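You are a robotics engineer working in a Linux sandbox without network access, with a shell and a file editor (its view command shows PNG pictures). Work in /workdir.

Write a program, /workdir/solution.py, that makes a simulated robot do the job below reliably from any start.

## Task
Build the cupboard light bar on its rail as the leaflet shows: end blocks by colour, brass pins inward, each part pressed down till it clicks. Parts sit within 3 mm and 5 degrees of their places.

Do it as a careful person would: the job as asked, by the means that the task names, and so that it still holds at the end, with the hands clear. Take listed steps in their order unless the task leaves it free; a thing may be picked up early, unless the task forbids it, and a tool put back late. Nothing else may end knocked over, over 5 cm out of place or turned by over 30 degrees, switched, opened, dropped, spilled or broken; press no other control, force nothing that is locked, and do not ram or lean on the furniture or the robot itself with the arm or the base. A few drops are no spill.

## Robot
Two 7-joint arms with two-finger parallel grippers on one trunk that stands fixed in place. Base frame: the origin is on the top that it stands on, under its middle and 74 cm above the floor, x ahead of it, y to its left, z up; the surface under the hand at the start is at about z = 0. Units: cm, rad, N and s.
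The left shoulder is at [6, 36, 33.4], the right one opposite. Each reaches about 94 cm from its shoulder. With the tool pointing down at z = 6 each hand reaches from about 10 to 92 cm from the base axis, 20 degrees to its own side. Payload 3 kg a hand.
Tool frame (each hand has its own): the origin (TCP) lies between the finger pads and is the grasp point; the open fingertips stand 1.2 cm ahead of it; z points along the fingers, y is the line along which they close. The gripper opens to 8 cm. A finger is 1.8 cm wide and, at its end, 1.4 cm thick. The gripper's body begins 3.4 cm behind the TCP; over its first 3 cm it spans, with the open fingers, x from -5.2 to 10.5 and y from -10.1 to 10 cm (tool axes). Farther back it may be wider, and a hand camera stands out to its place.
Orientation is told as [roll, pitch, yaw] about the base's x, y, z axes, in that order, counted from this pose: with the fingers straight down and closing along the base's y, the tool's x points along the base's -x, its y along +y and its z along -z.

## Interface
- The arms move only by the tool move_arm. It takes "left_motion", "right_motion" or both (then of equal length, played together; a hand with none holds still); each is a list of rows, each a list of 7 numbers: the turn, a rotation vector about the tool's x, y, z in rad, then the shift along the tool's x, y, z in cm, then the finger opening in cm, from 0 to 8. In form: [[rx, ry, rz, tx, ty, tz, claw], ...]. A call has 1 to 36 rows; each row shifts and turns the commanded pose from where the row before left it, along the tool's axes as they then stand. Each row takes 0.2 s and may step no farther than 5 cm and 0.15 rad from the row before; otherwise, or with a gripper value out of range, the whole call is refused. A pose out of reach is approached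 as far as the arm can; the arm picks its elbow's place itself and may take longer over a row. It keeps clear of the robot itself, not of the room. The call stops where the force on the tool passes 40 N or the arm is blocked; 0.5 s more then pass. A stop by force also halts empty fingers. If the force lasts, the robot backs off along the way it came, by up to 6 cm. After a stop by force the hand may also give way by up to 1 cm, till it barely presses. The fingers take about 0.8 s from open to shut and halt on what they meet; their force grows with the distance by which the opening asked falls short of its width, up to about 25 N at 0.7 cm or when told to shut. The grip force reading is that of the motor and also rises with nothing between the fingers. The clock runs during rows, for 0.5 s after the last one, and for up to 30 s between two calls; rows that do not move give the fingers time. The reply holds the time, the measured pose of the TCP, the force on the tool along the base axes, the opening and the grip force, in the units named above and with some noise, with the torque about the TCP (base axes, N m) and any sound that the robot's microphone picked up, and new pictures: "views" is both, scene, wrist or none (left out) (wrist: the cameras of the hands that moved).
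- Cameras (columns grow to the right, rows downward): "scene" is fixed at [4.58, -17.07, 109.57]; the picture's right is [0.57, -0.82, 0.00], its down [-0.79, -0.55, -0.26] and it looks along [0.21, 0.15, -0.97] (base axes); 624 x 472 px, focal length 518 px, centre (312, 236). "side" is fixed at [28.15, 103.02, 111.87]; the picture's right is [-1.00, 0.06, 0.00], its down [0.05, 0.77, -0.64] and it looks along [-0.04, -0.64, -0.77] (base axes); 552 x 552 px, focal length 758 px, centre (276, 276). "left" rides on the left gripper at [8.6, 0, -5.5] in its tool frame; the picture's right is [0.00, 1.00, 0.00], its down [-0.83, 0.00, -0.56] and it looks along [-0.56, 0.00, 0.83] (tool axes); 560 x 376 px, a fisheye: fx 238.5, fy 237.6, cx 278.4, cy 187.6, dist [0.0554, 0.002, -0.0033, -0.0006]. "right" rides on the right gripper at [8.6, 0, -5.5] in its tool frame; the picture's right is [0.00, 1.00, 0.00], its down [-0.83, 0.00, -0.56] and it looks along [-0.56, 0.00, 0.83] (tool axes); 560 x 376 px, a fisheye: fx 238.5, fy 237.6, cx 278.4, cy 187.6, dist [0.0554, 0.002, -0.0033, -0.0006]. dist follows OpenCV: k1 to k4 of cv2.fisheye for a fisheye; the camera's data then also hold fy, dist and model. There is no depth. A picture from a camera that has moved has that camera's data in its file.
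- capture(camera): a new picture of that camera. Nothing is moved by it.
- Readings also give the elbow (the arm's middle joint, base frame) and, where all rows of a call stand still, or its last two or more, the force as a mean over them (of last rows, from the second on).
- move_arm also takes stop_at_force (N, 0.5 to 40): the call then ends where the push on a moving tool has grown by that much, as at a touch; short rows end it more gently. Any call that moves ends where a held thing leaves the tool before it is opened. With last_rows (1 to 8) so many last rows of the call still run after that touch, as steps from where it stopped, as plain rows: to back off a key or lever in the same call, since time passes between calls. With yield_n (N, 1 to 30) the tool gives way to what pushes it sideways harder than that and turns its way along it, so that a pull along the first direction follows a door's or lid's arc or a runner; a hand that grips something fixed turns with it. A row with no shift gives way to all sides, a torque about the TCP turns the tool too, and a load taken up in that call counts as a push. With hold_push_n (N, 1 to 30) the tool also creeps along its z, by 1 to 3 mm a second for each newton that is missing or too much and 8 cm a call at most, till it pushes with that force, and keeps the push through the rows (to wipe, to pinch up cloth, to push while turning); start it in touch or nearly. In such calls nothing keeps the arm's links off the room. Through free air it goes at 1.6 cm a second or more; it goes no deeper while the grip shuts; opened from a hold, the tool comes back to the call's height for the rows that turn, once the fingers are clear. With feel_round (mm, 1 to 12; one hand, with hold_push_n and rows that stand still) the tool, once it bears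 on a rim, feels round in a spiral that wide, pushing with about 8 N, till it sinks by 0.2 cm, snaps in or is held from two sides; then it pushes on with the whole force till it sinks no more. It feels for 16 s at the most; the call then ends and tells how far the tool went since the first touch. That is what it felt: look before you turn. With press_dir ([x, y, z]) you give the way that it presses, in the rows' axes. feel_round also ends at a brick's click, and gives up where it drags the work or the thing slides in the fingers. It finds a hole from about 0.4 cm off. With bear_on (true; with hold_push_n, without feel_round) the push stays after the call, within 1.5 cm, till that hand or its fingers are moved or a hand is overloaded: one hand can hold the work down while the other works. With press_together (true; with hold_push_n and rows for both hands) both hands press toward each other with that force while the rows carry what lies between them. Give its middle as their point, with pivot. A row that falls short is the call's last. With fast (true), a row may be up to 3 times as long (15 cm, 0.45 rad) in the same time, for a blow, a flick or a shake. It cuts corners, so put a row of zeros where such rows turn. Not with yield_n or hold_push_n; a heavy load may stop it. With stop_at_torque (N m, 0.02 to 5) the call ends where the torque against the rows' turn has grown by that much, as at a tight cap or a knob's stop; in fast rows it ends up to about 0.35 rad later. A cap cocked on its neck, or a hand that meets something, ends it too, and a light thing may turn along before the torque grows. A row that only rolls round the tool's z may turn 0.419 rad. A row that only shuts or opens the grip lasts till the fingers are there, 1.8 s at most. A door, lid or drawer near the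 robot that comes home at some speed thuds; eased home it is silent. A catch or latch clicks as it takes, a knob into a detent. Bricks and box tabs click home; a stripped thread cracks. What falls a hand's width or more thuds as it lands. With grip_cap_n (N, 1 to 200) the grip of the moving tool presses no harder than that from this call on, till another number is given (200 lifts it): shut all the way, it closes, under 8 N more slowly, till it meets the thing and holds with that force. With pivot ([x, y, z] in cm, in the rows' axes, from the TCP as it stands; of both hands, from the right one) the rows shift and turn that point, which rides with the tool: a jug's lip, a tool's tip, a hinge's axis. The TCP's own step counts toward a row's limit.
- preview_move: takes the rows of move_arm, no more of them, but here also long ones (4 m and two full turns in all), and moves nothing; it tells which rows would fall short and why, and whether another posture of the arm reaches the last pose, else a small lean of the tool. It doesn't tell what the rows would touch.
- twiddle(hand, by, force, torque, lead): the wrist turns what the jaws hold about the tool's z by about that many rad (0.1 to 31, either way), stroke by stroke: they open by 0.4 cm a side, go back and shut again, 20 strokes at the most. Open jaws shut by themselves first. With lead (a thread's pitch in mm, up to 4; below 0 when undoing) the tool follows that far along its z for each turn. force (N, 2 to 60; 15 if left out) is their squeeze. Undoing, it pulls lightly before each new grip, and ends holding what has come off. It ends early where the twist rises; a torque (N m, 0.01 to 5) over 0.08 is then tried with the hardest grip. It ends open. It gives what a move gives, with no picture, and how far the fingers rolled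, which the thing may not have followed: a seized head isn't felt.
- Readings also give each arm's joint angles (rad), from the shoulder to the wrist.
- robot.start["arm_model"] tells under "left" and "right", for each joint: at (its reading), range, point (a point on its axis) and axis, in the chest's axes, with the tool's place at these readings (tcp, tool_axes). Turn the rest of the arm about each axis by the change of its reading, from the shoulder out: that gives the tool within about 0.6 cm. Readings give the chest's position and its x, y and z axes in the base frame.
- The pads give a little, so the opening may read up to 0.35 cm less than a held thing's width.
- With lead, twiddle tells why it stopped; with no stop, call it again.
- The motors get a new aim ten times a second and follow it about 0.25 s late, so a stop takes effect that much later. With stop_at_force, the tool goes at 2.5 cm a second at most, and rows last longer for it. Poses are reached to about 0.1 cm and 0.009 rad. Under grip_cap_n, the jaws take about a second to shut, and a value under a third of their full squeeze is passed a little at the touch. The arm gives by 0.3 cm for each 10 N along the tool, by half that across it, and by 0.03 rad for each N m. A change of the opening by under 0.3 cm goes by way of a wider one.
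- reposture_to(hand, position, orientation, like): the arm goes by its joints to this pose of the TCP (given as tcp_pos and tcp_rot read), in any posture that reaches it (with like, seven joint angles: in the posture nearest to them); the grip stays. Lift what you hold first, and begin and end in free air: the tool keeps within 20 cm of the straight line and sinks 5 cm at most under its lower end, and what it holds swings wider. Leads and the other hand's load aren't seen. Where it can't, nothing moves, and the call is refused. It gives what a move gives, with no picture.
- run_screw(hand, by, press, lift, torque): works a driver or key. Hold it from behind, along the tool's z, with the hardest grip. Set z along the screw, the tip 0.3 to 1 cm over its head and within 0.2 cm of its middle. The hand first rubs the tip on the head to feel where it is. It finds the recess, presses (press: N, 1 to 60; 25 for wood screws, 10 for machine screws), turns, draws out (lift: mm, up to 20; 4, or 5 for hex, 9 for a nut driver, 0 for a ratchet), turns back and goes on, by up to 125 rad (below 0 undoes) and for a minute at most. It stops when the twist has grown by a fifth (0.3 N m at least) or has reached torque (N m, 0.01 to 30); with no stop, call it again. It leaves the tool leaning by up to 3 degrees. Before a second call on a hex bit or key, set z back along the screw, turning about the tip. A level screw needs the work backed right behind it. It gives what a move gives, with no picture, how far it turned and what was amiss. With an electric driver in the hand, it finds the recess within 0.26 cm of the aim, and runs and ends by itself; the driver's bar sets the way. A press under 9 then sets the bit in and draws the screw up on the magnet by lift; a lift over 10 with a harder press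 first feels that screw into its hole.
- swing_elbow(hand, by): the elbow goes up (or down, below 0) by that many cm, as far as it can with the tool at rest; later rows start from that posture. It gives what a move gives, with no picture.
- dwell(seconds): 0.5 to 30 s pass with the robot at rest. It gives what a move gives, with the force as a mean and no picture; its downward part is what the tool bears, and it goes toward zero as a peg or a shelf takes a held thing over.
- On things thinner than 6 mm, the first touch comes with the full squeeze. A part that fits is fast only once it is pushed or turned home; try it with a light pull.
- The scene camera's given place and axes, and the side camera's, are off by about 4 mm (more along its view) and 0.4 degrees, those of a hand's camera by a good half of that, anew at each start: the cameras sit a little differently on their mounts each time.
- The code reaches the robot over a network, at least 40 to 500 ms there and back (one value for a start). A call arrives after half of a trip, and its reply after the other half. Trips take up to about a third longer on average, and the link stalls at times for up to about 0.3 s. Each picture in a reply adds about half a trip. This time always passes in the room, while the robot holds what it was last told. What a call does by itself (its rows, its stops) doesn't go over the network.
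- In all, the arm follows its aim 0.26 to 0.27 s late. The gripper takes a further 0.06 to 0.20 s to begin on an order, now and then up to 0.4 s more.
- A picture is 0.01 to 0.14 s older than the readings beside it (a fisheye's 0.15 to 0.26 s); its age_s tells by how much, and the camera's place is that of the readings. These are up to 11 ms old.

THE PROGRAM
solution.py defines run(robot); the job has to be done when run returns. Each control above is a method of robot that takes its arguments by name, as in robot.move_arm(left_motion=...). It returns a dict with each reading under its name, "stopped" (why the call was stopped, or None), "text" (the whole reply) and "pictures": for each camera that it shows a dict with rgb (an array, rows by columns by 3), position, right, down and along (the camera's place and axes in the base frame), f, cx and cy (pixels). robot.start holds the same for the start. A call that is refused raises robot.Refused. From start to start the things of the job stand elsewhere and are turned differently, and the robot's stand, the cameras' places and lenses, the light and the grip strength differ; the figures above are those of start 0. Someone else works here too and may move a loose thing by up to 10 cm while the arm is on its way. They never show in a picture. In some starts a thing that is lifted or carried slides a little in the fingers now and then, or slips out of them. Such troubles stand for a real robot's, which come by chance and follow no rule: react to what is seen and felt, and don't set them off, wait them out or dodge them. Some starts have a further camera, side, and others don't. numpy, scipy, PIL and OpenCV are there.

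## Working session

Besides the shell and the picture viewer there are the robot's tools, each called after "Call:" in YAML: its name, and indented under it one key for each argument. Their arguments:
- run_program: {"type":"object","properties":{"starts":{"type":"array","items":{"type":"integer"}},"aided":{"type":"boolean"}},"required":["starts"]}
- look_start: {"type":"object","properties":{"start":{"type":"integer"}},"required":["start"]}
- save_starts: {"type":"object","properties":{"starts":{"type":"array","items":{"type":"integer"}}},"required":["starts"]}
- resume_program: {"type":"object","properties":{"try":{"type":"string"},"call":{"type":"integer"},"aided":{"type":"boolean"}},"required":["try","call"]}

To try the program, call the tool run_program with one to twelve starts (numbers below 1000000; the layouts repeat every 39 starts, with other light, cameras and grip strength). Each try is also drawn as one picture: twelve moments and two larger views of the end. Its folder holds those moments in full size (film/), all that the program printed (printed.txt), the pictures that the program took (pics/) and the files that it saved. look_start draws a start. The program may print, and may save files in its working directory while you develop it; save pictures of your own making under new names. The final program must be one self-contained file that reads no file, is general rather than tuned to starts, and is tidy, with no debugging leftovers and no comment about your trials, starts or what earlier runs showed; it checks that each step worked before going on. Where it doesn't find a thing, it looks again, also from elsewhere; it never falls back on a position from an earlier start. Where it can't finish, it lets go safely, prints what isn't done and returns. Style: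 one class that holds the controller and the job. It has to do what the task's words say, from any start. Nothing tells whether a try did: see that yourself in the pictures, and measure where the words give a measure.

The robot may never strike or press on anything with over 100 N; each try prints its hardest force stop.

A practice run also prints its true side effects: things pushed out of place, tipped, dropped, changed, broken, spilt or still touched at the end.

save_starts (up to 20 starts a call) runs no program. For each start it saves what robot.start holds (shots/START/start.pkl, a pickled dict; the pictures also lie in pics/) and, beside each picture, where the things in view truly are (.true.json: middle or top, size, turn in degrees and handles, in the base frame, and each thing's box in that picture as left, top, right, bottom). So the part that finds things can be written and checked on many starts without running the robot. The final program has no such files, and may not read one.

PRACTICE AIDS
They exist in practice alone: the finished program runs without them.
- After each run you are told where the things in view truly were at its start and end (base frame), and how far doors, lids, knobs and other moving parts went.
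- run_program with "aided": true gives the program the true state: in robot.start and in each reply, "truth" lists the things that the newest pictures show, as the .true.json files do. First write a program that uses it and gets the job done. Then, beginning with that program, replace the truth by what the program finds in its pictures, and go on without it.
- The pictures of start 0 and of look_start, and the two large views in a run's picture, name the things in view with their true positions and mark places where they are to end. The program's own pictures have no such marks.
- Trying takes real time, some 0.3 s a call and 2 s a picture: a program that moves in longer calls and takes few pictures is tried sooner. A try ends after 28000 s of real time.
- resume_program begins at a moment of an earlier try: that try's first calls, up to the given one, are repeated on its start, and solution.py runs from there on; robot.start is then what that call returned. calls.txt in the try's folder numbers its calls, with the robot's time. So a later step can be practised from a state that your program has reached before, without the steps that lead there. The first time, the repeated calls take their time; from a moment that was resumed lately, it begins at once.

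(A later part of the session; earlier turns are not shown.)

```bash
cd /workdir/dev; cat job.py
```

```text
from plan import *
#--
# How far above its seat a part first meets what it goes into or over.
ENTRY = {'lamp': 0.6, 'power block': 0.6, 'sensor block': 0.6, 'link': 0.8, 'cover': 1.4}
RAIL_KNOWN = (0.3, 0.3, 1e-3, 1e-4, 1e-4, 0.02)
TUMBLED = (0.3, 0.3, 0.3, 0.02, 0.02, 0.02)
HELD_FIRMLY = (0.3, 0.1, 0.005, 0.002, 0.002, 0.006)
HELD_ANYHOW = (0.6, 0.1, 0.4, 0.004, 0.2, 0.006)
SUNK = 0.25
SEATED_WITHIN = 0.45
PRESS_FORCE = 12
AWKWARD = 12
MOST_DETOURS = 10
MOST_STEPS = 90
MOST_SETBACKS = 30
MOST_REPEATS = 12


class Job(Plan):
    def __init__(self, robot):
        super().__init__(robot)
        self.lost = []
        self.views = []
        self.extra_views = []
        self.inspected = []
        self.stale = True
        self.rail_goal = None
        self.carried = None
        self.faults = []

    def gaze(self, vantages):
        """Pictures from those of these vantages to which there is a way."""
        views = []
        for hand, q in sorted(filter(None, vantages), key=lambda vantage: vantage[0] != (self.busy or 'left')):
            if self.travel(hand, q, 8):
                views.append(self.look(hand))
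        return views

    def survey(self):
        """Finds the rail, the loose parts and all that stands in the way."""
        for hand in HANDS:
            self.park(hand)
        views = [self.look(camera) for camera in ('scene',) + HANDS]
        self.find_wall(views)
        rail = self.find_rail(views)
        for x in (15, 35):
            if rail is None:
                views += self.gaze(self.overview(x, y, 42, 0) for y in (65, 35, 5, -25))
                rail = self.find_rail(views)
        require(rail, 'the rail is not in sight')
        first = self.rail is None
        x, y = rail.pose[:2, 3] + (0 if first else self.random.uniform(-3, 3, 2))
        rows = ((-10, 0, (36, 12, -12, -34)), (6, -np.pi / 2, (40, 14)), (6, np.pi / 2, (-14, -38)), (24, np.pi, (34, 0, -32)))
        views += self.gaze(self.overview(x + dx, y + dy, CLUTTER_HEIGHT + 7, facing) for dx, facing, column in rows for dy in column)
        rail, doubt = (rail, 1) if first else (self.find_rail(views) or rail, 0.1)
        self.fit([rail], views, (1.0, 0.6, 0.3), calibrate=('scene',), doubt=doubt)
        moved = first or abs(apply(rail.pose, outline('rail')) - apply(self.rail.pose, outline('rail'))).max() > 2
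        self.rail = rail
        self.find_wall(views)
        self.take_stock(self.find_parts(views, (0, y - 55), (self.wall, y + 55), doubt), views)
        if moved:
            self.rail_goal = self.better_rail_pose()
        self.stale = False
        debug(self, 'survey', views)

    def take_stock(self, found, views):
        """Tells which of the parts found are those known before, seeks the others from near by, and maps the room."""
        known = [part for part in self.loose if lies_flat(part) and part.doubts < 2]
        self.lost += [part for part in self.loose if not lies_flat(part) or part.doubts >= 2]
        self.loose = []
        pairs = sorted((np.linalg.norm(middle(old) - middle(new)), i, j)
                       for i, old in enumerate(known) for j, new in enumerate(found) if old.kind == new.kind)
        known, found = dict(enumerate(known)), dict(enumerate(found))
        for distance, i, j in pairs:
            if distance < 12 and i in known and j in found:
                self.loose.append(known.pop(i))
                self.loose[-1].pose = found.pop(j).pose
        sought, self.lost, close = self.lost + list(known.values()), [], []
        if sought:
            self.map_room(views + self.extra_views, self.loose)
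            close = [view for part in sought for view in self.seek(part, views, found.values())]
        for part in found.values():
            wanted = len(self.free_places(part.kind)) - sum(other.kind == part.kind for other in self.loose)
            if wanted > 0 and all(self.box_gap(other, middle(part)) > 0.1 for other in self.loose):
                vars(part).update(refusals=[], detours=[], doubts=0)
                self.loose.append(part)
        self.lost = [part for part in self.lost if sum(other.kind == part.kind for other in self.loose) < len(self.free_places(part.kind))]
        self.views = thinned(views + close)
        self.map_room(self.views + self.extra_views, self.loose)

    def look_round(self, spots):
        """What was not seen counts as solid, so more views round a cramped spot may show more room; tells whether it took any."""
        for x, y in spots:
            if self.room_gap(np.array([(x, y, 9.)]))[0] < 12 and all(np.hypot(x - a, y - b) > 8 for a, b in self.inspected):
                self.inspected.append((x, y))
                ring = [self.overview(x - 11 * np.cos(facing), y - 11 * np.sin(facing), CLUTTER_HEIGHT + 6, facing)
                        for facing in np.arange(6) * np.pi / 3]
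                self.extra_views += thinned(self.gaze(ring))
                self.map_room(self.views + self.extra_views, self.loose)
                debug(self, 'round', x, y)
                return True
        return False

    def seek(self, part, views, unclaimed):
        """Looks from four sides for a part that may lie anyhow near where it last was; returns the pictures taken."""
        spots = [middle(other) for other in unclaimed if other.kind == part.kind and np.linalg.norm(middle(other) - middle(part)) < 12]
        spots, taken = np.vstack(spots[:1] + [self.colour_boxes(part.kind, views, middle(part), 14)[:, :3, 3]]), []
        for spot in [spots[0], *spots[np.linalg.norm(spots - spots[0], axis=1) > 4][:1]]:
            close = self.gaze(self.close_up(spot, facing) for facing in (np.arange(4) + self.random.uniform(-0.3, 0.3)) * np.pi / 2)
            taken += close
            found = self.find_tumbled(part.kind, close, spot) if close else None
            if found is not None:
                part.pose, part.doubts = found, 0
                place = self.nearest_place(part.kind, found)
                self.loose.append(part)
                if self.clicks > len(self.seated) and abs(self.rail.pose @ place - found).max() < 0.3:
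                    self.count_seated(part, place)
                return taken
        self.lost.append(part)
        return taken

    def lose(self, part):
        """Notes that a part has to be sought near its last pose."""
        self.loose = [other for other in self.loose if other is not part]
        self.lost += [part] * (part is not self.rail)
        self.stale = True

    def count_seated(self, part, place):
        part.place, part.pose = place, self.rail.pose @ place
        self.loose = [other for other in self.loose if other is not part]
        self.seated.append(part)

    def approach(self, plans):
        """Takes a hand over a thing, by the first of these plans that the arm can follow; returns that plan, if any."""
        tried = []
        for plan in islice(plans, 120):
            new = not any(other.hand == plan.hand and abs(other.posture - plan.posture).max() < near for other, near in tried)
            if new and len(tried) < 12:
                debug(self, 'plan', plan)
                arrived = self.travel(plan.hand, plan.posture, plan.opening)
                if arrived and self.can_follow(plan.hand, [plan.pick, *plan.route, plan.drop]):
                    return plan
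                debug(self, 'plan fails')
                self.shunned.append((plan.hand, plan.pick))
                tried.append((plan, 0.05 if arrived else 0.25))

    def part_fingers(self, hand):
        """Takes shut fingers out of the camera's view as far as there is room, drawing back a little if that helps."""
        least = np.minimum(self.hand_gaps(self.aim[hand], 0), 0.3)
        for opening, back in product((4.5, 3, 2), (0, 1.5)):
            stance = self.aim[hand] @ pose(z=-back)
            if (self.hand_gaps(stance, opening) >= least).all() and (not back or self.glide(hand, [stance])):
                return self.set_fingers(hand, opening)

    def check_place(self, plan):
        """Looks at the thing under the hand, which must still be where it was, and corrects the pick."""
        thing, hand = plan.thing, plan.hand
        if not plan.opening:
            self.part_fingers(hand)
        view = self.look(hand)
        self.set_fingers(hand, plan.opening)
        seen = SimpleNamespace(kind=thing.kind, pose=thing.pose)
        self.fit([seen], [view], (0.6, 0.3, 0.15, 0.1), [RAIL_KNOWN if thing is self.rail else FLAT if lies_flat(thing) else TUMBLED])
        if lies_flat(thing):
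            self.find_pin(seen, [view])
            self.find_foot(seen, [view])
        debug(self, 'pre', view, seen, thing.pose)
        change = seen.pose @ np.linalg.inv(thing.pose)
        still = np.linalg.norm(middle(seen) - middle(thing)) < 1 and abs(heading(change)) < 0.2 and change[2, 2] > 0
        require(still and seen.support > (0.55 if lies_flat(thing) else 0.45), f'the {thing.kind} is not where it was')
        thing.pose, plan.pick = seen.pose, flattened(change) @ plan.pick

    def take(self, plan):
        hand, pick = plan.hand, plan.pick
        require(self.move(hand, [backed(pick, 2.6)], step=1, rest=1), 'the hand did not get to the part')
        self.settle(hand, backed(pick, 2.2))
        if not self.move(hand, [backed(pick, 0.2)], step=0.35, stop_at_force=7):
            self.snags.append(fingertips(pick, plan.opening))
            raise RuntimeError('the fingers met something')
        self.settle(hand, pick)
        plan.held = pose(*(np.linalg.inv(self.tool(hand)) @ pick)[:3, 3] * (1, 0, 1)) @ plan.held
        self.carried = plan
        self.set_fingers(hand, 0)
        self.check_grip(plan)

    def check_grip(self, plan):
        opening = self.reply[plan.hand + '_opening']
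        require(plan.width - 0.45 < opening < plan.opening - 0.6, f'the {plan.thing.kind} is not in the hand')

    def carry(self, plan, route):
        hand = plan.hand
        arrived = self.move(hand, route[:1], step=1.5)
        for stretch, rest in zip(np.array_split(route[1:], 2), (0, 2)):
            arrived = arrived and self.elbow_clear(hand, stretch) and self.move(hand, stretch, rest=rest)
        self.check_grip(plan)
        require(arrived, f'the {plan.thing.kind} did not get there')

    def release(self, hand):
        self.set_fingers(hand, self.reply[hand + '_opening'] + PLAY)
        self.carried = None
        clear = backed(self.aim[hand], 2.5)
        self.move(hand, [clear, raised(clear, LOOK_HEIGHT - 2.5)], step=1.5)

    def lay_down(self, plan, goal):
        """Lowers a part till it touches and lets go; one that was not flat all the way has to be found again."""
        hand, part = plan.hand, plan.thing
        if self.move(hand, [raised(goal, 1.5)], step=1, stop_at_force=6):
            self.move(hand, [raised(goal, -0.5)], step=0.12, stop_at_force=3)
        flat, part.pose = lies_flat(part), self.tool(hand) @ plan.held
        if flat and lies_flat(part) and self.reply[hand + '_opening'] > 0.5:
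            part.pose = flattened(part.pose)
        else:
            self.lose(part)
        self.release(hand)

    def lay(self, plan):
        self.take(plan)
        self.carry(plan, plan.route)
        self.lay_down(plan, plan.drop)

    def poke(self, plan, force):
        """Sets the closed fingertips on a thing, with this force."""
        require(self.move(plan.hand, [raised(plan.pick, 1.6)], step=1, rest=1), 'the hand did not get to the part')
        require(not self.move(plan.hand, [raised(plan.pick, -1)], step=0.15, stop_at_force=force), f'the {plan.thing.kind} was not felt')

    def slide(self, plan):
        """Drags a part under the fingertips, for no longer than they stay on top of it."""
        hand, part, shift = plan.hand, plan.thing, (plan.drop - plan.pick)[:3, 3]
        self.stale = True
        self.poke(plan, 3)
        self.bear_down(hand, 5, rest=10, bear_on=True)
        height, strokes = self.aim[hand][2, 3], int(np.linalg.norm(shift) / 1.2) + 1
        for _ in range(strokes):
            self.bear_down(hand, 5, [pose(*shift / strokes) @ self.aim[hand]], step=0.3, bear_on=True)
            if self.reply['stopped'] or abs(self.aim[hand][2, 3] - height) > 0.2:
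                break
            part.pose = pose(*shift / strokes) @ part.pose
        debug(self, f'slid {self.aim[hand][:3, 3] - plan.pick[:3, 3]} of {shift}')
        self.move(hand, [raised(self.aim[hand], LOOK_HEIGHT)], step=1.5)

    def drag_rail(self, plan):
        self.check_place(plan)
        self.take(plan)
        self.stale = True
        self.move(plan.hand, [plan.drop], step=0.3, stop_at_force=15)
        self.rail.pose = flattened(self.tool(plan.hand) @ plan.held)
        self.release(plan.hand)

    def measure(self, plan):
        """Finds the rail and the held part in one picture, so that the camera's own errors cancel.
        Returns the part's pose in the tool's frame; None if it can't be made out."""
        hand, part = plan.hand, SimpleNamespace(kind=plan.thing.kind)
        view, tool, mount, rail = self.look(hand), self.tool(hand), self.mounts[hand], self.rail.pose
        fits = []
        for freedom, sunk, reach in ((HELD_FIRMLY, 0, 0.3), (HELD_ANYHOW, 0, 0.8), (HELD_ANYHOW, 0.35, 0.3), (HELD_ANYHOW, 0.7, 0.3)):
            part.pose = raised(tool @ plan.held, -sunk)
            self.fit([self.rail], [view], (0.8, 0.4), [RAIL_KNOWN])
            self.fit([self.rail, part], [view], (reach, reach * 0.6, 0.15, 0.1), [RAIL_KNOWN, freedom], (hand,), 0.3)
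            slid = np.linalg.inv(tool @ plan.held) @ part.pose
            doubt = 0 if freedom is HELD_FIRMLY else 0.08 if slid[2, 3] < -SUNK else 0.2
            fits.append((part.support - doubt, self.rail.support, self.rail.pose, slid))
            self.mounts[hand], self.rail.pose = mount, rail
        support, rail_support, rail, slid = max(fits, key=lambda fit: fit[0])
        debug(self, 'measure', plan, view, fits, part)
        require(rail_support > 0.33, 'the rail is not where it was')
        self.rail.pose = rail
        if abs(slid[0, 3]) < 0.25:
            slid[0, 3] *= 0.6
        held = plan.held @ slid
        if slid[2, 3] < -SUNK:
            plan.held, plan.route = plan.held @ pose(z=slid[2, 3]), raised(plan.route, -slid[2, 3])
        return held if support > 0.4 and abs(slid[2, 0]) < 0.25 else None

    def is_home(self, hand, seat):
        """One more snap than pops tells that the part is in; so does a snap with the part right down, when a neighbour popped."""
        return self.clicks > len(self.seated) or self.clicked and self.tool(hand)[2, 3] - seat[2, 3] < SEATED_WITHIN

    def press_home(self, plan, place):
        """Lines the part up by sight and presses it down; tells whether it clicked into its seat."""
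        hand, kind, entry = plan.hand, plan.thing.kind, ENTRY[plan.thing.kind] + 0.2
        for attempt in range(3):
            self.clicked = False
            held = self.measure(plan)
            require(held is not None, f'the {kind} has shifted in the hand')
            aside = pose(0.15 * self.leeway(place) * (attempt == 0 and kind not in ('link', 'cover')))
            seat = self.rail.pose @ aside @ place @ np.linalg.inv(held)
            self.settle(hand, raised(seat, max(self.tool(hand)[2, 3] - seat[2, 3], entry)))
            if attempt == 0:
                free = self.move(hand, [raised(seat, entry)], step=0.3, stop_at_force=4)
                debug(self, 'lower', plan, seat, free)
                self.move(hand, [] if free else [raised(self.aim[hand], 0.2)], rest=1)
                continue
            debug(self, 'before', plan, seat, None)
            self.move(hand, [raised(seat, -1.2)], step=0.1, stop_at_force=PRESS_FORCE)
            debug(self, 'press', plan, seat, 12)
            if not self.is_home(hand, seat) and kind != 'cover':
                self.bear_down(hand, 20, rest=3, feel_round=4)
                debug(self, 'press', plan, seat, 'feel')
            if self.is_home(hand, seat):
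                return True
            self.check_grip(plan)
            pressed = self.aim[hand]
            for lift in (0.1, 0.3, entry):
                self.move(hand, [raised(pressed, lift)], step=0.3, rest=2)
                if self.clicks > len(self.seated):
                    self.move(hand, [pressed], step=0.1, stop_at_force=PRESS_FORCE)
                    return True
            if kind == 'cover' and pressed[2, 3] - seat[2, 3] < SEATED_WITHIN:
                break
        return False

    def mount(self, plan):
        """Brings a part to its place and presses it in. A cover that goes right down without a click is tried in the next place."""
        part, drop = plan.thing, plan.drop
        self.take(plan)
        self.carry(plan, plan.route)
        for _ in self.free_places(part.kind):
            place = self.nearest_place(part.kind, drop @ plan.held)
            if self.press_home(plan, place):
                self.count_seated(part, place)
                self.release(plan.hand)
                debug(self, 'seated', plan)
                return self.secure(part)
            print(f'The {part.kind} did not click in at {place[0, 3]:.0f} cm along the rail.')
            part.refusals.append(round(place[0, 3]))
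            onward = self.onward(plan) if part.kind == 'cover' else None
            if not onward:
                break
            plan.route, drop = np.concatenate([plan.route, onward.route]), onward.drop
            self.carry(plan, onward.route)
        require(part.kind == 'cover', f'the {part.kind} did not click in')
        self.let_go()

    def still_seated(self, part, hand):
        """Looks whether a part is on the rail; one that isn't has to be sought and mounted again."""
        view, self.seated = self.look(hand), [other for other in self.seated if other is not part]
        self.fit([self.rail], [view], (0.8, 0.4), [RAIL_KNOWN])
        part.pose = self.rail.pose @ part.place
        self.fit([self.rail, part], [view], (0.3, 0.2, 0.15), [RAIL_KNOWN, TUMBLED])
        debug(self, 'sits', view, part)
        if part.support > 0.55 or part.kind == 'lamp' and len(self.seated) > 5:
            self.count_seated(part, part.place)
            return True
        self.lose(part)
        return False

    def secure(self, part):
        """If a joint was heard to come loose, presses the parts round this one down till it has clicked again."""
        for other in sorted(self.seated, key=lambda other: abs(other.place[0, 3] - part.place[0, 3]))[:7]:
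            plan = self.clicks < len(self.seated) and self.approach(self.plans(SLIDING, [(other, (self.rail.pose @ other.place)[None], 0)]))
            if plan and self.still_seated(other, plan.hand):
                self.poke(plan, PRESS_FORCE)
                self.move(plan.hand, [raised(plan.pick, LOOK_HEIGHT)], step=1.5)
                self.still_seated(other, plan.hand)
        if self.clicks < len(self.seated):
            self.faults.append(f'a joint near a {part.kind} may be loose')
        self.clicks = len(self.seated)

    def carry_out(self, plans):
        plan = self.approach(plans)
        require(plan, 'there is no way to the next part')
        self.shunned.append((plan.hand, plan.pick))
        if plan.thing is self.rail:
            self.drag_rail(plan)
        else:
            plan.thing.doubts += 1
            self.check_place(plan)
            if plan.purpose != MOUNTING:
                plan.thing.detours.append(plan.thing.pose)
            {MOUNTING: self.mount, LAYING: self.lay, SLIDING: self.slide}[plan.purpose](plan)
            plan.thing.doubts = 0
        self.shunned.pop()

    def room_plans(self):
        """Plans that clear the rail's way, or else draw it to where the hand can work on it."""
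        goal = SimpleNamespace(kind='rail', pose=self.rail_goal)
        for part in self.loose:
            if self.box_gap(goal, apply(part.pose, outline(part.kind))).min() < 1.4 and len(part.detours) < 3:
                return self.laying_plans([part], goal)
        self.rail_goal = None
        return self.plans(SLIDING, [(self.rail, goal.pose[None], 0)])

    def detour_plans(self, parts):
        parts = [part for part in parts if len(part.detours) < MOST_DETOURS]
        return merge(*(self.laying_plans(parts, self.rail), self.sliding_plans(parts)) if parts else (), key=lambda plan: plan.cost)

    def part_plans(self, parts):
        """Plans that mount one of these parts or, if that is awkward, first move it to a better spot."""
        plans = self.mounting_plans(parts)
        best = next(plans, None)
        if best and best.cost < AWKWARD:
            return chain([best], plans)
        if self.look_round([best.pick[:2, 3], best.drop[:2, 3]] if best else [part.pose[:2, 3] for part in parts]):
            return self.part_plans(parts)
        if best is None:
            return self.detour_plans(parts)
        return merge([best], plans, self.detour_plans([best.thing]) if len(best.thing.detours) < 2 else [], key=lambda plan: plan.cost)

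    def next_step(self):
        """Sets right a part that has tumbled, makes room at the rail, or goes on with the leaflet's steps."""
        tumbled = sorted((part for part in self.loose if not lies_flat(part)), key=lambda part: -middle(part)[2])
        self.look_round(part.pose[:2, 3] for part in tumbled)
        for plans in chain((self.detour_plans([part]) for part in tumbled), (self.room_plans() for _ in range(self.rail_goal is not None))):
            best = next(plans, None)
            if best:
                return self.carry_out(chain([best], plans))
        self.rail_goal = None
        kind = self.missing()[0]
        parts = [part for part in self.loose if part.kind == kind and lies_flat(part)]
        require(parts, f'no {kind} lies ready')
        self.carry_out(self.part_plans(parts))

    def let_go(self):
        """Puts what the hand holds back where it came from and gets the hand clear."""
        plan, hand = self.carried, self.busy
        if plan and plan.thing is self.rail:
            self.release(hand)
        elif plan and self.reply[hand + '_opening'] > 0.5:
            nearest = np.linalg.norm((plan.route - self.tool(hand))[:, :2], axis=(1, 2)).argmin()
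            if self.move(hand, [raised(self.aim[hand], plan.route[nearest, 2, 3] - self.aim[hand][2, 3])], step=1):
                self.move(hand, plan.route[nearest::-1])
            if self.reply[hand + '_opening'] > 0.5:
                self.lay_down(plan, raised(self.aim[hand], plan.pick[2, 3] - self.aim[hand][2, 3]))
        if self.carried:
            plan.thing.pose, self.carried = self.tool(hand) @ plan.held, None
            self.lose(plan.thing)
        if hand and self.aim[hand][2, 3] < 7:
            self.move(hand, [raised(self.aim[hand], LOOK_HEIGHT)], step=1.5)

    def missing(self):
        return [kind for kind in PLACES for _ in self.free_places(kind)]

    def run(self):
        setbacks, troubles = [], (RuntimeError, ValueError, self.robot.Refused)
        for _ in range(MOST_STEPS):
            if not self.missing() or len(setbacks) >= MOST_SETBACKS or setbacks and setbacks.count(setbacks[-1]) >= MOST_REPEATS:
                break
            try:
                if self.stale:
                    self.let_go()
                    self.survey()
                if self.missing():
                    self.next_step()
            except troubles as trouble:
                print(f'Setback: {trouble}.')
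                debug(self, 'setback', trouble)
                setbacks.append((str(trouble), len(self.seated)))
                self.stale = True
        with suppress(*troubles):
            self.let_go()
        for hand in HANDS:
            with suppress(*troubles):
                self.park(hand)
        undone = [f'a {kind} is not mounted' for kind in self.missing()] + self.faults
        print('Not done: ' + '; '.join(undone) + '.' if undone else 'The light bar is built.')
```

```bash
cd /workdir/dev; cat motion.py
```

```text
"""Builds a cupboard light bar on its rail: lamp modules, end blocks, link pieces and covers, in the leaflet's order.

Lengths are in cm, angles in rad and forces in N. A pose is a 4 x 4 frame in the base frame; a thing's own frame lies
in the middle of its foot, with x along its length.
"""
from contextlib import suppress
from heapq import merge
from itertools import chain, islice, product
from types import SimpleNamespace

import cv2
import numpy as np
from scipy import ndimage
from scipy.sparse import csgraph
from scipy.spatial.distance import cdist
from scipy.spatial.transform import Rotation

HANDS = ('left', 'right')
SIDE = {'left': 1, 'right': -1}
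DOWN = np.diag([-1., 1., -1., 1.])
CAMERA = np.array([8.6, 0, -5.5])
CLUTTER_HEIGHT = 29.0
PARTS_HEIGHT = 3.3
CELL = 0.5

# The robot's shape, as balls (x, y, z, radius) in the tool's frame.
HAND_BALLS = np.array(
    [(0, y, -5.5, 2.2) for y in np.linspace(-8.1, 8.1, 7)]
    + [(0, y, -8.7, 2.7) for y in np.linspace(-7.5, 7.5, 5)]
    + [(x, y, -4.2, 0.85) for x in (-1.2, 1.2) for y in (-9.5, 9.5)]
    + [(-3.7, 0, -5.5, 1.8), (-3.7, 0, -7.2, 1.8), (9.1, -0.7, -6.6, 1.6), (9.1, 0.7, -6.6, 1.6), (5.5, 0, -8, 1.2),
       (0, -5.3, -13, 3.6), (0, 5.3, -13, 3.6), (0, 0, -13, 4.5), (0, 0, -19, 4.6), (0, 0, -25, 4.6)])
FINGER_BALLS = np.array([(-0.3, 0.7, 0.5, 0.75), (0.3, 0.7, 0.5, 0.75), (0, 0.8, -0.7, 1.0), (0, 1.5, -2.3, 1.2)])
WRIST_BALLS = np.array([(0, 0, -1, 2.5), (0, -6, -7, 5), (0, 6, -7, 5), (8, 0, -6, 3), (0, 0, -14, 6), (0, 0, -20, 5), (0, 0, -25, 5)])
# For each of three joints: the joint whose axis runs along the limb, and balls as (along that, along its own axis, radius).
LIMBS = {1: (2, [(1.5, -6.1, 8.6), (1.5, 6.1, 8.6), (14, 0, 6.5), (24, 0, 6.5)]), 3: (4, [(0, -5.5, 6.8), (0, 5.5, 6.8)]),
         5: (4, [(-29, 0, 6.5), (-22, 0, 6), (-15.5, 5, 5), (-8, 8.5, 4.6), (0, 7.5, 5), (0, 0, 5.5)])}
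SHOULDER, ARM, FOREARM, WRIST = slice(0, 2), slice(2, 12), slice(6, 12), slice(12, None)
# The angles of the first six joints from which the search for a posture sets out.
POSTURES = np.array([(0, 0.3, 0, 2.3, 0, 0.6)] + [np.multiply(q, (s, 1, s, 1, s, 1)) for s in (1, -1) for q in (
    (0.6, 0.5, -0.6, 2.3, 0.4, 0.6), (1.2, 0.9, -1.1, 2.4, 0.9, 0.9), (1.4, 1.3, -1.4, 2.5, 1.3, 1.2), (0.6, 0.4, -0.7, 2.7, 2.4, 0.1))])


def pose(x=0., y=0., z=0., roll=0., pitch=0., yaw=0.):
    values = np.stack(np.broadcast_arrays(x, y, z, roll, pitch, yaw), -1).astype(float)
    out = np.zeros(values.shape[:-1] + (4, 4))
    out[..., :3, :3] = Rotation.from_euler('xyz', values[..., 3:].reshape(-1, 3)).as_matrix().reshape(out[..., :3, :3].shape)
    out[..., :3, 3], out[..., 3, 3] = values[..., :3], 1
    return out


def apply(frame, points):
    return points @ np.swapaxes(frame[..., :3, :3], -1, -2) + frame[..., None, :3, 3]


def heading(frame):
    return np.arctan2(frame[..., 1, 0], frame[..., 0, 0])


def wrap(angle):
    return (angle + np.pi) % (2 * np.pi) - np.pi


def raised(frame, by):
    return pose(z=by) @ frame


def backed(tool, by):
    """The tool drawn upward in the plane of its fingers."""
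    return pose(*by * ((0, 0, 1) - tool[2, 1] * tool[:3, 1])) @ tool


def cheapest(cost, count):
    order = np.argsort(cost)[:count]
    return order[np.isfinite(cost[order])]


def varied(cost, frames, count, price):
    """Like cheapest, but each choice raises the cost of the poses that are much like it."""
    cost, chosen = cost.copy(), []
    while len(chosen) < count and np.isfinite(cost).any():
        chosen.append(cost.argmin())
        cost += price * (np.linalg.norm((frames - frames[chosen[-1]]) * (1, 1, 1, 0.2), axis=(1, 2)) < 0.45)
        cost[chosen[-1]] = np.inf
    return np.array(chosen, int)


def require(condition, otherwise):
    if not condition:
        raise RuntimeError(otherwise)


def debug(*args):
    pass


class Motion:
    def __init__(self, robot):
        self.robot = robot
        self.reply = robot.start
        self.arms = {hand: self.read_arm(hand) for hand in HANDS}
        for hand, arm in self.arms.items():
            arm.rest = self.postures(hand, (pose(30, 50 * SIDE[hand], 55) @ DOWN)[None])[0][0]
        self.aim = {hand: self.tool(hand) for hand in HANDS}
        self.opening = {hand: 8.0 for hand in HANDS}
        self.busy = None
        self.wall = 60.0
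        self.corner = None
        self.field = None
        self.first_field = None
        self.random = np.random.default_rng(0)
        self.clicks = 0
        self.clicked = False

    def read_arm(self, hand):
        model = self.reply['arm_model'][hand]
        chest = pose(*self.reply['chest position'])
        chest[:3, :3] = np.transpose(self.reply['chest axes'])
        tool = pose(*model['tcp'])
        tool[:3, :3] = np.transpose(model['tool_axes'])
        axes = np.array(model['axis']) @ chest[:3, :3].T
        axes /= np.linalg.norm(axes, axis=1, keepdims=True)
        low, high = np.transpose(model['range'])
        return SimpleNamespace(at=np.array(model['at']), low=low, high=high, axes=axes,
                               points=apply(chest, np.array(model['point'])), tool=chest @ tool)

    def tool(self, hand):
        return pose(*self.reply[hand + '_tcp_pos'], *self.reply[hand + '_tcp_rot']) @ DOWN

    def joints(self, hand):
        return np.array(self.reply[hand + '_joint angles'])

    def forward(self, hand, q):
        arm = self.arms[hand]
        frame = np.tile(np.eye(4), (len(q), 1, 1))
        points, axes = [], []
        for point, axis, angle in zip(arm.points, arm.axes, (q - arm.at).T):
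            points.append(frame[:, :3, :3] @ point + frame[:, :3, 3])
            axes.append(frame[:, :3, :3] @ axis)
            step = np.tile(np.eye(4), (len(q), 1, 1))
            step[:, :3, :3] = Rotation.from_rotvec(angle[:, None] * axis).as_matrix()
            step[:, :3, 3] = point - step[:, :3, :3] @ point
            frame = frame @ step
        return frame @ arm.tool, np.stack(points, 1), np.stack(axes, 1)

    def inverse(self, hand, q, goal, steps):
        arm = self.arms[hand]
        for step in range(steps + 1):
            tool, points, axes = self.forward(hand, q)
            turn = Rotation.from_matrix(goal[..., :3, :3] @ tool[:, :3, :3].transpose(0, 2, 1)).as_rotvec()
            error = np.hstack([(goal[..., :3, 3] - tool[:, :3, 3]) / 30, turn])
            if step == steps:
                return q, np.linalg.norm(error, axis=1) < 0.004
            jacobian = np.dstack([np.cross(axes, tool[:, None, :3, 3] - points) / 30, axes])
            for _ in range(2):
                change = (jacobian @ np.linalg.solve(jacobian.transpose(0, 2, 1) @ jacobian + 1e-4 * np.eye(6), error[..., None]))[..., 0]
                at_stop = np.where(change > 0, arm.high - q, q - arm.low) < 0.021
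                jacobian[at_stop] = 0
                if not at_stop.any():
                    break
            change /= np.maximum(1, abs(change).max(1, keepdims=True) / 0.4)
            q = np.clip(q + change, arm.low + 0.02, arm.high - 0.02)

    def postures(self, hand, goals):
        arm = self.arms[hand]
        goals = np.repeat(goals, len(POSTURES), 0)
        bearing = np.arctan2(*(goals[:, 1::-1, 3] - arm.points[0, 1::-1]).T)
        middle = (arm.low[6] + arm.high[6]) / 2
        q = np.zeros((len(goals), 7))
        q[:, :6] = np.tile(POSTURES, (len(goals) // len(POSTURES), 1))
        q[:, 0] += bearing * arm.axes[0, 2]
        tool, _, axes = self.forward(hand, q)
        q[:, 6] = middle + wrap((heading(goals @ DOWN) - heading(tool @ DOWN)) * np.sign(axes[:, 6, 2]) - middle)
        return self.inverse(hand, np.clip(q, arm.low, arm.high), goals, 14)

    def follow(self, hand, q, path):
        track, good = [], True
        for index in range(path.shape[-3]):
            q, reached = self.inverse(hand, q, path[..., index, :, :], 3)
            track.append(q)
            good = good & reached
        return np.stack(track, 1), good

    def strain(self, hand, q):
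        arm = self.arms[hand]
        margin = np.minimum(q - arm.low, arm.high - q)
        margin[..., 3] = np.minimum(margin[..., 3] * 2, q[..., 3] - 0.55)
        twist = 0.3 * abs(q[..., 4]) + 0.8 * q[..., 2] ** 2 + 5 * np.maximum(0, abs(q[..., 2]) - 1.6)
        return 2 * (np.maximum(0, 0.35 - margin).max(-1) / 0.25) ** 2 + 4 * np.maximum(0, q[..., 3] - 2.7) + twist

    def hand_balls(self, tool, opening):
        balls = np.vstack([FINGER_BALLS, FINGER_BALLS * (1, -1, 1, 1), HAND_BALLS])
        slide = np.outer(np.repeat((0.5, -0.5, 0), (len(FINGER_BALLS), len(FINGER_BALLS), len(HAND_BALLS))), (0, 1, 0))
        return apply(tool, balls[:, :3] + np.multiply.outer(opening, slide)), balls[:, 3]

    def arm_balls(self, hand, q):
        tool, points, axes = self.forward(hand, q)
        centres = [points[:, [joint]] - SIDE[hand] * np.array(balls)[:, :2] @ axes[:, [limb, joint]]
                   for joint, (limb, balls) in LIMBS.items()]
        radii = [ball[-1] for _, balls in LIMBS.values() for ball in balls]
        return np.concatenate([*centres, apply(tool, WRIST_BALLS[:, :3])], 1), np.r_[radii, WRIST_BALLS[:, 3]]

    def room_gap(self, points, at_first=False):
        if self.field is None:
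            gap = points[..., 2] - CLUTTER_HEIGHT
        else:
            cells = np.moveaxis((points - self.corner) / CELL, -1, 0)
            gap = ndimage.map_coordinates(self.first_field if at_first else self.field, cells, order=1, mode='nearest')
            gap = np.maximum(gap, points[..., 2] - CLUTTER_HEIGHT)
        return np.minimum(gap, self.wall - points[..., 0])

    def body_gap(self, points):
        x, y, z = np.moveaxis(points, -1, 0)
        gaps = [np.hypot(x, y) - 3.8, np.maximum(np.maximum(x - 7.8, abs(y) - 3.2), z - 5)]
        for arm in self.arms.values():
            bx, by, bz = arm.points[0]
            gaps += [np.hypot(np.hypot(x - bx, y - by), np.maximum(0, z - top)) - radius for top, radius in ((12.5, 10.1), (bz, 7))]
        return np.min(gaps, 0)

    def hand_gaps(self, tool, opening):
        centres, radii = self.hand_balls(tool, opening)
        return (self.room_gap(centres) - radii).min(-1), (self.body_gap(centres) - radii).min(-1)

    def gaps(self, hand, q, opening, with_hand=True):
        """How far the arm in these postures keeps from the room, and from the robot with its other arm at rest."""
        flat, other = q.reshape(-1, 7), HANDS[hand == 'left']
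        room, body = self.hand_gaps(self.forward(hand, flat)[0], opening) if with_hand else (np.inf, np.inf)
        centres, radii = self.arm_balls(hand, flat)
        room = np.minimum(room, (np.minimum(self.room_gap(centres[:, ARM]), centres[:, ARM, 2]) - radii[ARM]).min(-1))
        body = np.minimum(body, (self.body_gap(centres[:, FOREARM]) - radii[FOREARM]).min(-1))
        body = np.minimum(body, (np.linalg.norm(centres[..., :2], axis=-1) - 3.8 - radii)[:, ARM].min(-1))
        folded = np.linalg.norm(centres[:, WRIST, None] - centres[:, None, SHOULDER], axis=-1) - radii[WRIST, None] - radii[SHOULDER]
        body = np.minimum(body, folded.min((1, 2)))
        others = self.arm_balls(other, self.arms[other].rest[None])[0][0]
        for index, radius in enumerate(radii):
            body = np.minimum(body, (cdist(centres[:, index], others) - radii).min(1) - radius)
        return room.reshape(q.shape[:-1]), body.reshape(q.shape[:-1])

    def rows(self, hand, path, step, turn_step=0.14):
        rows, now = [], self.aim[hand]
        for goal in path:
            turn = Rotation.from_matrix(now[:3, :3].T @ goal[:3, :3]).as_rotvec()
            shift = goal[:3, 3] - now[:3, 3]
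            count = int(max(np.linalg.norm(shift) / step, np.linalg.norm(turn) / turn_step)) + 1
            for index in range(count):
                axes = now[:3, :3] @ Rotation.from_rotvec(turn * index / count).as_matrix()
                rows.append([*(turn / count).tolist(), *(shift @ axes / count).tolist(), self.opening[hand]])
            now = goal
        return rows

    def listen(self, reply):
        """A part snaps as it clicks in and pops as it comes loose again."""
        sounds = str(reply.get('heard'))
        self.clicks += sounds.count('snap') - sounds.count('pop')
        self.clicked |= 'snap' in sounds
        debug(self, reply)

    def note(self, reply):
        self.reply = reply
        self.listen(reply)

    def move(self, hand, path, step=4.0, rest=0, **options):
        """Takes the tool through these poses on straight lines; tells whether it got to the last."""
        rows = self.rows(hand, path, step) + [[0.] * 6 + [self.opening[hand]]] * rest
        for first in range(0, len(rows), 36):
            self.note(self.robot.move_arm(**{hand + '_motion': rows[first:first + 36]}, views='none', **options))
            if self.reply['stopped'] or 'out of reach' in self.reply['text']:
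                self.aim[hand] = self.tool(hand)
                return False
        self.aim[hand] = path[-1] if len(path) else self.aim[hand]
        return True

    def set_fingers(self, hand, opening):
        if self.opening[hand] != min(opening, 8):
            self.opening[hand] = float(min(opening, 8))
            self.move(hand, [], rest=2)

    def bear_down(self, hand, force, path=(), **options):
        """Pushes straight down with this force, also along a path."""
        self.move(hand, path, hold_push_n=force, press_dir=(-self.aim[hand][2, :3]).tolist(), **options)
        self.aim[hand] = self.tool(hand)

    def elbow_clear(self, hand, path):
        """Whether the arm, from the posture that it has taken, keeps off the room along this path; lifts the elbow if need be."""
        for lift in (8, 0):
            track = self.follow(hand, self.joints(hand)[None], np.array(path))[0]
            if self.gaps(hand, track, 0, with_hand=False)[0].min() > 0.2:
                return True
            debug(self, f'elbow not clear {self.joints(hand)}')
            if lift:
                self.note(self.robot.swing_elbow(hand=hand, by=lift))
        return False

    def can_follow(self, hand, path):
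        rows = self.rows(hand, path, np.inf, np.inf)
        text = self.robot.preview_move(**{hand + '_motion': rows})['text']
        debug(self, 'preview', text)
        return 'fall short' not in text and self.elbow_clear(hand, path)

    def reposture(self, hand, goal, like):
        angles = Rotation.from_matrix((goal @ DOWN)[:3, :3]).as_euler('xyz')
        try:
            self.note(self.robot.reposture_to(hand=hand, position=goal[:3, 3].tolist(), orientation=angles.tolist(), like=like.tolist()))
        except self.robot.Refused as error:
            debug(self, error)
            return False
        self.aim[hand] = self.tool(hand) if self.reply['stopped'] else goal
        return True

    def glide(self, hand, path):
        """Like move, for an empty hand in free air, but only if the arm can follow."""
        arrived = self.can_follow(hand, path) and self.move(hand, path)
        require(not self.reply.get('stopped'), 'the arm was stopped on its way')
        return arrived

    def swing(self, hand, q):
        """Goes to a posture on a straight line of the joints, in stretches so straight that the arm seeks no other way;
        tells whether the arm could."""
        line = np.linspace(self.joints(hand), q, 21)
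        tools, first = self.forward(hand, line)[0], 0
        for last in range(1, len(line)):
            spots = tools[first:last + 2, :3, 3]
            stray = np.linalg.norm(spots - np.linspace(spots[0], spots[-1], len(spots)), axis=1).max()
            sag = spots[[0, -1], 2].min() - spots[:, 2].min()
            if last == len(line) - 1 or stray > min(spots[:, 2].min() / 2, 15) or sag > 3:
                if not self.reposture(hand, tools[last], line[last]):
                    return self.glide(hand, tools[first + 1:])
                debug(self, 'swung', hand, line[first], line[last])
                require(not self.reply['stopped'], 'the arm was stopped on its way')
                first = last
        return True

    def settle(self, hand, goal):
        """A short, exact step; going by the joints leaves less offset than going by rows."""
        if self.reposture(hand, goal, self.inverse(hand, self.joints(hand)[None], goal, 5)[0][0]):
            return
        self.move(hand, [goal], step=1, rest=2)
        for _ in range(3):
            self.move(hand, [pose(*0.7 * (goal - self.tool(hand))[:3, 3]) @ self.aim[hand]])

    def rises(self, hand, q, least):
        """This posture and those straight above it to which the hand can rise with so much room, and their heights."""
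        tool = self.forward(hand, q[None])[0][0]
        stops, lifts = [q], [0]
        for lift in np.subtract((12, 22, CLUTTER_HEIGHT + 7, CLUTTER_HEIGHT + 16), tool[2, 3]):
            if lift > 2:
                track, good = self.follow(hand, stops[-1][None], raised(tool, np.linspace(lifts[-1], lift, 6)))
                if not good[0] or (np.min(self.gaps(hand, track[0], self.opening[hand]), 1) < least).any():
                    break
                stops.append(track[0, -1])
                lifts.append(lift)
        return np.array(stops), np.array(lifts)

    def line_cost(self, hand, sources, targets, room, body):
        """The price of going straight between these postures; endless where the arm keeps less clear than this."""
        line = np.linspace(sources, targets, 30, axis=1)
        free, apart = (gap.min(1) for gap in self.gaps(hand, line, self.opening[hand]))
        centres, radii = self.hand_balls(self.forward(hand, line.reshape(-1, 7))[0], self.opening[hand])
        lowest = (centres[..., 2] - radii).reshape(len(line), -1).min(1)
        free = np.minimum(free, lowest - PARTS_HEIGHT)
        cost = 20 * np.maximum(0, 3 - free) + 20 * np.maximum(0, -apart) + np.maximum(0, 13 - lowest)
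        cost += abs(line[:, 0] - line[:, -1]).max(1) / 4 + 1.5
        return np.where((free > min(room, 1)) & (apart > min(body, 0) - 1), cost, np.inf)

    def escapes(self, hand, q, room, body):
        """Postures with more room to which the arm can go straight from this one."""
        arm = self.arms[hand]
        tries = np.clip(q + self.random.normal(size=(300, 7)) * self.random.uniform(0.1, 0.6, (300, 1)), arm.low + 0.1, arm.high - 0.1)
        cost = self.line_cost(hand, q, tries, room, body) - 3 * np.minimum(*self.gaps(hand, tries, self.opening[hand]))
        return tries[cheapest(cost, 12)]

    def way(self, hand, start, goal):
        """A clear way between two postures: straight up by so much, by the joints through these stops, and straight down."""
        room, body = (gap.min() - 0.3 for gap in self.gaps(hand, np.stack([start, goal]), self.opening[hand]))
        (ups, up), (downs, down) = (self.rises(hand, q, np.minimum((room, body), (0.3, -0.3))) for q in (start, goal))
        vias = self.arms[hand].rest + np.outer((0, -0.6, -1.2, 0.6), np.eye(7)[0]) * SIDE[hand] * self.arms[hand].axes[0, 2]
        vias[:, 6] = (start[6] + goal[6]) / 2
        stops = np.vstack([ups, downs, vias])
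        for cramped in (False, True):
            stops = np.vstack([stops] + [self.escapes(hand, q, room, body) for q in (ups[-1], downs[-1]) * cramped])
            first, second = np.triu_indices(len(stops), 1)
            graph = np.zeros((len(stops),) * 2)
            graph[first, second] = self.line_cost(hand, stops[first], stops[second], room, body)
            cost, before = csgraph.dijkstra(graph, directed=False, indices=range(len(ups)), return_predecessors=True)
            cost = cost[:, len(ups):len(ups) + len(downs)] + (up[:, None] + down) / 30
            if np.isfinite(cost.min()):
                first, last = np.unravel_index(cost.argmin(), cost.shape)
                order = [len(ups) + last]
                while before[first, order[0]] != first:
                    order.insert(0, before[first, order[0]])
                return up[first], stops[order], down[last]

    def travel(self, hand, goal, opening):
        """Takes an empty hand to a posture and an opening, over all that stands in the way; tells whether there was a way."""
        if self.busy not in (None, hand):
            self.park(self.busy)
        self.set_fingers(hand, min(self.opening[hand], opening))
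        way = self.way(hand, self.joints(hand), goal)
        debug(self, 'way', hand, goal, way)
        if not way:
            return False
        up, stops, down = way
        self.busy = hand
        arrived = ((not up or self.move(hand, [raised(self.aim[hand], up)])) and all(self.swing(hand, q) for q in stops)
                   and (not down or self.glide(hand, [raised(self.aim[hand], -down)])))
        if arrived:
            self.set_fingers(hand, opening)
        return arrived

    def park(self, hand):
        self.busy = hand
        if not self.travel(hand, self.arms[hand].rest, 8):
            self.move(hand, [raised(self.aim[hand], max(0, CLUTTER_HEIGHT + 12 - self.aim[hand][2, 3]))])
            self.swing(hand, self.arms[hand].rest)
        self.busy = None

    def vantage(self, x, y, z, facing, price):
        """The hand and the posture that put a camera, looking down, at the best of these points; None if there are none."""
        goals = pose(x, y, z, pitch=-0.35, yaw=facing) @ DOWN @ pose(*-CAMERA)
        best = (np.inf,)
        for hand in HANDS:
            q, good = self.postures(hand, goals)
            room, body = self.gaps(hand, q, 8)
            cost = price + np.maximum(0, -goals[:, 1, 3] * SIDE[hand]) / 5 - SIDE[hand] * np.clip(y[0], -20, 20) / 20
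            cost = np.repeat(cost, len(POSTURES)) + self.strain(hand, q)
            cost[~good | (room < 2.5) | (body < 2)] = np.inf
            if cost.min() < best[0]:
                best = (cost.min(), hand, q[cost.argmin()])
        return best[1:] or None

    def overview(self, x, y, z, facing):
        """A vantage at or near this point."""
        turn, dx, dy = np.array(list(product((0, 0.8, -0.8, 1.6, -1.6), (0, 5, 10), (0, 6, -6)))).T
        return self.vantage(x + dx * np.sign(35 - x), y + dy, z, facing + turn, 2 * abs(turn) + np.hypot(dx, dy) / 3)

    def close_up(self, spot, facing):
        """A vantage from which a spot is seen from near by, about in this direction."""
        turn, back, height = np.array(list(product((0, 0.35, -0.35, 0.7, -0.7), (0.45, 0.15, 0.7), (18, 24, 30)))).T
        x, y = spot[:2, None] - back * height * [np.cos(facing + turn), np.sin(facing + turn)]
        return self.vantage(x, y, height, facing + turn, 4 * abs(turn) + 8 * abs(back - 0.45) + height / 2)
```

```bash
cd /workdir/dev; cat dbg.py; cat show.sh; cat sits.py; ls /workdir; ls /workdir/runs 2>/dev/null | tail -20
```

```text
import pickle as _pk, time as _time
np.set_printoptions(suppress=True, precision=2, linewidth=200)
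_N = [0]
def _rv(T): return np.degrees(Rotation.from_matrix(T[:3, :3]).as_rotvec())
def _keep(m, name, views, **more):
    _N[0] += 1
    out = [dict(cam=v.camera, frame=v.frame, read=v.read, pic=dict(v.pic, rgb=cv2.imencode('.png', v.pic['rgb'])[1])) for v in views]
    state = {k: getattr(m, k) for k in ('rail', 'loose', 'lost', 'seated', 'mounts', 'wall', 'table_hues')}
    _pk.dump(dict(start={k: v for k, v in m.robot.start.items() if k != 'pictures'}, views=out, state=state, **more), open(f'{_N[0]:03d}_{name}.pkl', 'wb'))
    return _N[0]
_view_of = LightBar.view_of
def _vo(self, camera, picture):
    v = _view_of(self, camera, picture); v.pic = picture
    v.read = {k: x for k, x in self.reply.items() if k not in ('pictures', 'text')}
    return v
LightBar.view_of = _vo
def _log(*a):
    with open('log.txt', 'a') as f: print(*a, file=f)
def debug(m, what, *a):
    t = m.reply['time']
    if isinstance(what, dict):
        if what.get('stopped') and 'as much as was asked' not in what['stopped'] or 'out of reach' in what['text'] or what.get('heard') not in (None, 'snap'):
            _log(f'  {t:.0f} REPLY', [l[:160] for l in what['text'].split('\n') if not l.startswith(('left_', 'right_', 'chest', 'time', 'head', 'truth', 'left joints', 'right joints'))])
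            if 'its limit' in str(what.get('stopped')) or 'blocked' in str(what.get('stopped')):
                _log('    STOP in', [f'{f.name}:{f.lineno}' for f in __import__('traceback').extract_stack()[-8:-2]], what['stopped'], m.busy and (m.tool(m.busy)[:3, 3], what[m.busy + '_force'], what[m.busy + '_opening']))
        elif what.get('heard'): _log(f'  {t:.0f} heard', what['heard'])
    elif what == 'survey':
        _log(f'{t:.0f} survey #{_keep(m, "survey", a[0])} views {len(a[0])} loose {len(m.loose)} lost {len(m.lost)} seated {len(m.seated)} wall {m.wall} rail', m.rail.pose[:2, 3], '%.1f' % np.degrees(heading(m.rail.pose)), 'sup %.2f' % m.rail.support, 'goal', m.rail_goal is not None, 'cpu %.0f' % _time.process_time())
    elif what == 'plan':
        p = a[0]; g = np.linalg.inv(p.thing.pose) @ p.pick @ DOWN
        _log(f'{t:.0f}', ('MOUNT', 'LAY', 'SLIDE')[p.purpose], p.thing.kind, p.thing.pose[:2, 3].round(1), '->', (p.drop @ p.held)[:3, 3].round(1), '' if lies_flat(p.thing) else 'up %s -> %s' % (p.thing.pose[2, :3], (p.drop @ p.held)[2, :3]), p.hand, 'cost %.1f' % p.cost, 'grip', g[:3, 3].round(1), lean_of(p.pick)[:2].round(2), lean_of(p.drop)[:2].round(2), 'q', p.posture.round(1))
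    elif what == 'preview':
        if 'fall short' in a[0]: _log(f'  {t:.0f} PREVIEW', a[0][:420].replace('\n', ' / '))
    elif what == 'way':
        if not a[2]: _log(f'  {t:.0f} NO WAY', a[0], m.joints(a[0]).tolist(), a[1].round(3).tolist())
    elif what == 'swung':
        h, q0, q1 = a
        if m.reply['stopped'] or abs(m.joints(h) - q1).max() > 0.7: _log(f'  {t:.0f} SWUNG', h, q0, '->', q1, 'got', m.joints(h), 'gaps', [g.min().round(1) for g in m.gaps(h, np.linspace(q0, q1, 60), m.opening[h])], 'here', m.gaps(h, m.joints(h)[None], m.opening[h]))
    elif what == 'sits':
        v, p = a; D = np.linalg.inv(m.rail.pose @ p.place) @ p.pose
        _log(f'  {t:.0f} sits #{_keep(m, "sits", [v], thing=p)}', p.kind, p.place[0, 3], 'sup %.2f ev %d' % (p.support, p.evidence), D[:3, 3], 'rail %.2f' % m.rail.support)
    elif what == 'pre':
        v, w, before = a; D = np.linalg.inv(before) @ w.pose
        _log(f'  pre #{_keep(m, "pre", [v], thing=w, before=before)} sup %.2f' % w.support, D[:2, 3], '%.1f' % _rv(D)[2])
    elif what == 'measure':
        p, v, fits, part = a; L = max(fits[1:], key=lambda f: f[0]); D = np.linalg.inv(m.rail.pose) @ fits[0][2]
        _log(f'  meas #{_keep(m, "meas", [v], thing=part, held=p.held, mount=m.mounts[p.hand], rail0=m.rail.pose, fits=fits)} rail %.2f' % fits[0][1], D[:2, 3], '%.2f' % _rv(D)[2], '| firm %.2f' % fits[0][0], fits[0][3][:2, 3], '| loose %.2f' % L[0], L[3][[0, 2], 3], '%.1f' % _rv(L[3])[1], 'LOOSE' * int(L[0] > fits[0][0]), 'op', m.reply[p.hand + '_opening'])
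    elif what in ('lower', 'before', 'press'):
        p, seat, x = a; T = m.tool(p.hand); e = (T - seat)[:3, 3] @ m.rail.pose[:3, :3]
        if what != 'lower' or not x: _log(f'  {what}', x, e, 'CLICK' * m.clicked, m.reply[p.hand + '_force'])
    elif what == 'tumbled':
        v, best, spot = a
        _log(f'  {t:.0f} tumbled #{_keep(m, "tumb", v, thing=best, spot=spot)}', best.kind, 'views', len(v), 'spot', spot, 'middle', middle(best), 'up', best.pose[2, :3], 'yaw %.0f' % np.degrees(heading(best.pose)), 'sup %.2f ev %d' % (best.support, best.evidence))
    elif what == 'round':
        _log(f'  {t:.0f} looked round #{_keep(m, "round", m.views + m.extra_views)}', np.array(a), len(m.extra_views))
    elif what == 'seated':
        _log(f'  {t:.0f} SEATED', a[0].thing.kind, len(m.seated), '' if m.clicks == len(m.seated) else f'CLICKS {m.clicks}')
    elif what == 'setback':
        if not isinstance(a[0], RuntimeError): _log(__import__('traceback').format_exc())
        _log(f'  {t:.0f} SETBACK', a[0], m.busy, m.busy and (m.tool(m.busy)[:3, 3], m.reply[m.busy + '_opening']))
    else:
        _log(f'  {t:.0f}', str(what)[:300])
#!/bin/bash
# brief log of a run: show.sh 032 [start]
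for d in /workdir/runs/$1_start${2:-*}; do echo "== $(basename $d): $(tail -1 $d/printed.txt | cut -c1-150)"; grep -v "^  pre \|^  meas \|heard snap\|^  before\|press 12 .*CLICK\|SEATED [a-z ]* [0-9]* $\|MOUNT .*cost [0-9]\.[0-9] " $d/log.txt | cut -c1-${W:-170}; done


def run(robot):
    d = _pk.load(open('/workdir/runs/037_start18/048_pre.pkl', 'rb'))
    robot.start['arm_model'] = d['start']['arm_model']
    m = LightBar(robot); vars(m).update(d['state']); m.clicks = len(m.seated); m.busy = min(HANDS, key=lambda h: m.tool(h)[2, 3])
    m.survey()
    real = list(m.seated)
    for fake in [SimpleNamespace(kind='cover', place=m.free_places('cover')[0], pose=m.rail.pose @ m.free_places('cover')[0], refusals=[], detours=[], doubts=0)]:
        m.seated.append(fake)
        plan = m.approach(m.plans(SLIDING, [(fake, fake.pose[None], 0)]))
        print('fake', m.still_seated(fake, plan.hand))
    for u in (-20, 20):
        m.seated = list(real); m.clicks = 0
        m.secure(SimpleNamespace(kind='link', place=pose(u)))
        print(len(m.seated))
dev
pics
runs
shots
solution.py
start0
045_start147
045_start69
046_start33
046_start35
047_start1014
047_start1015
047_start1016
047_start1017
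047_start1018
047_start1019
047_start1020
047_start1021
047_start1022
047_start1023
048_start1016
048_start1023
048_start1024
048_start1025
048_start1026
048_start1027
```

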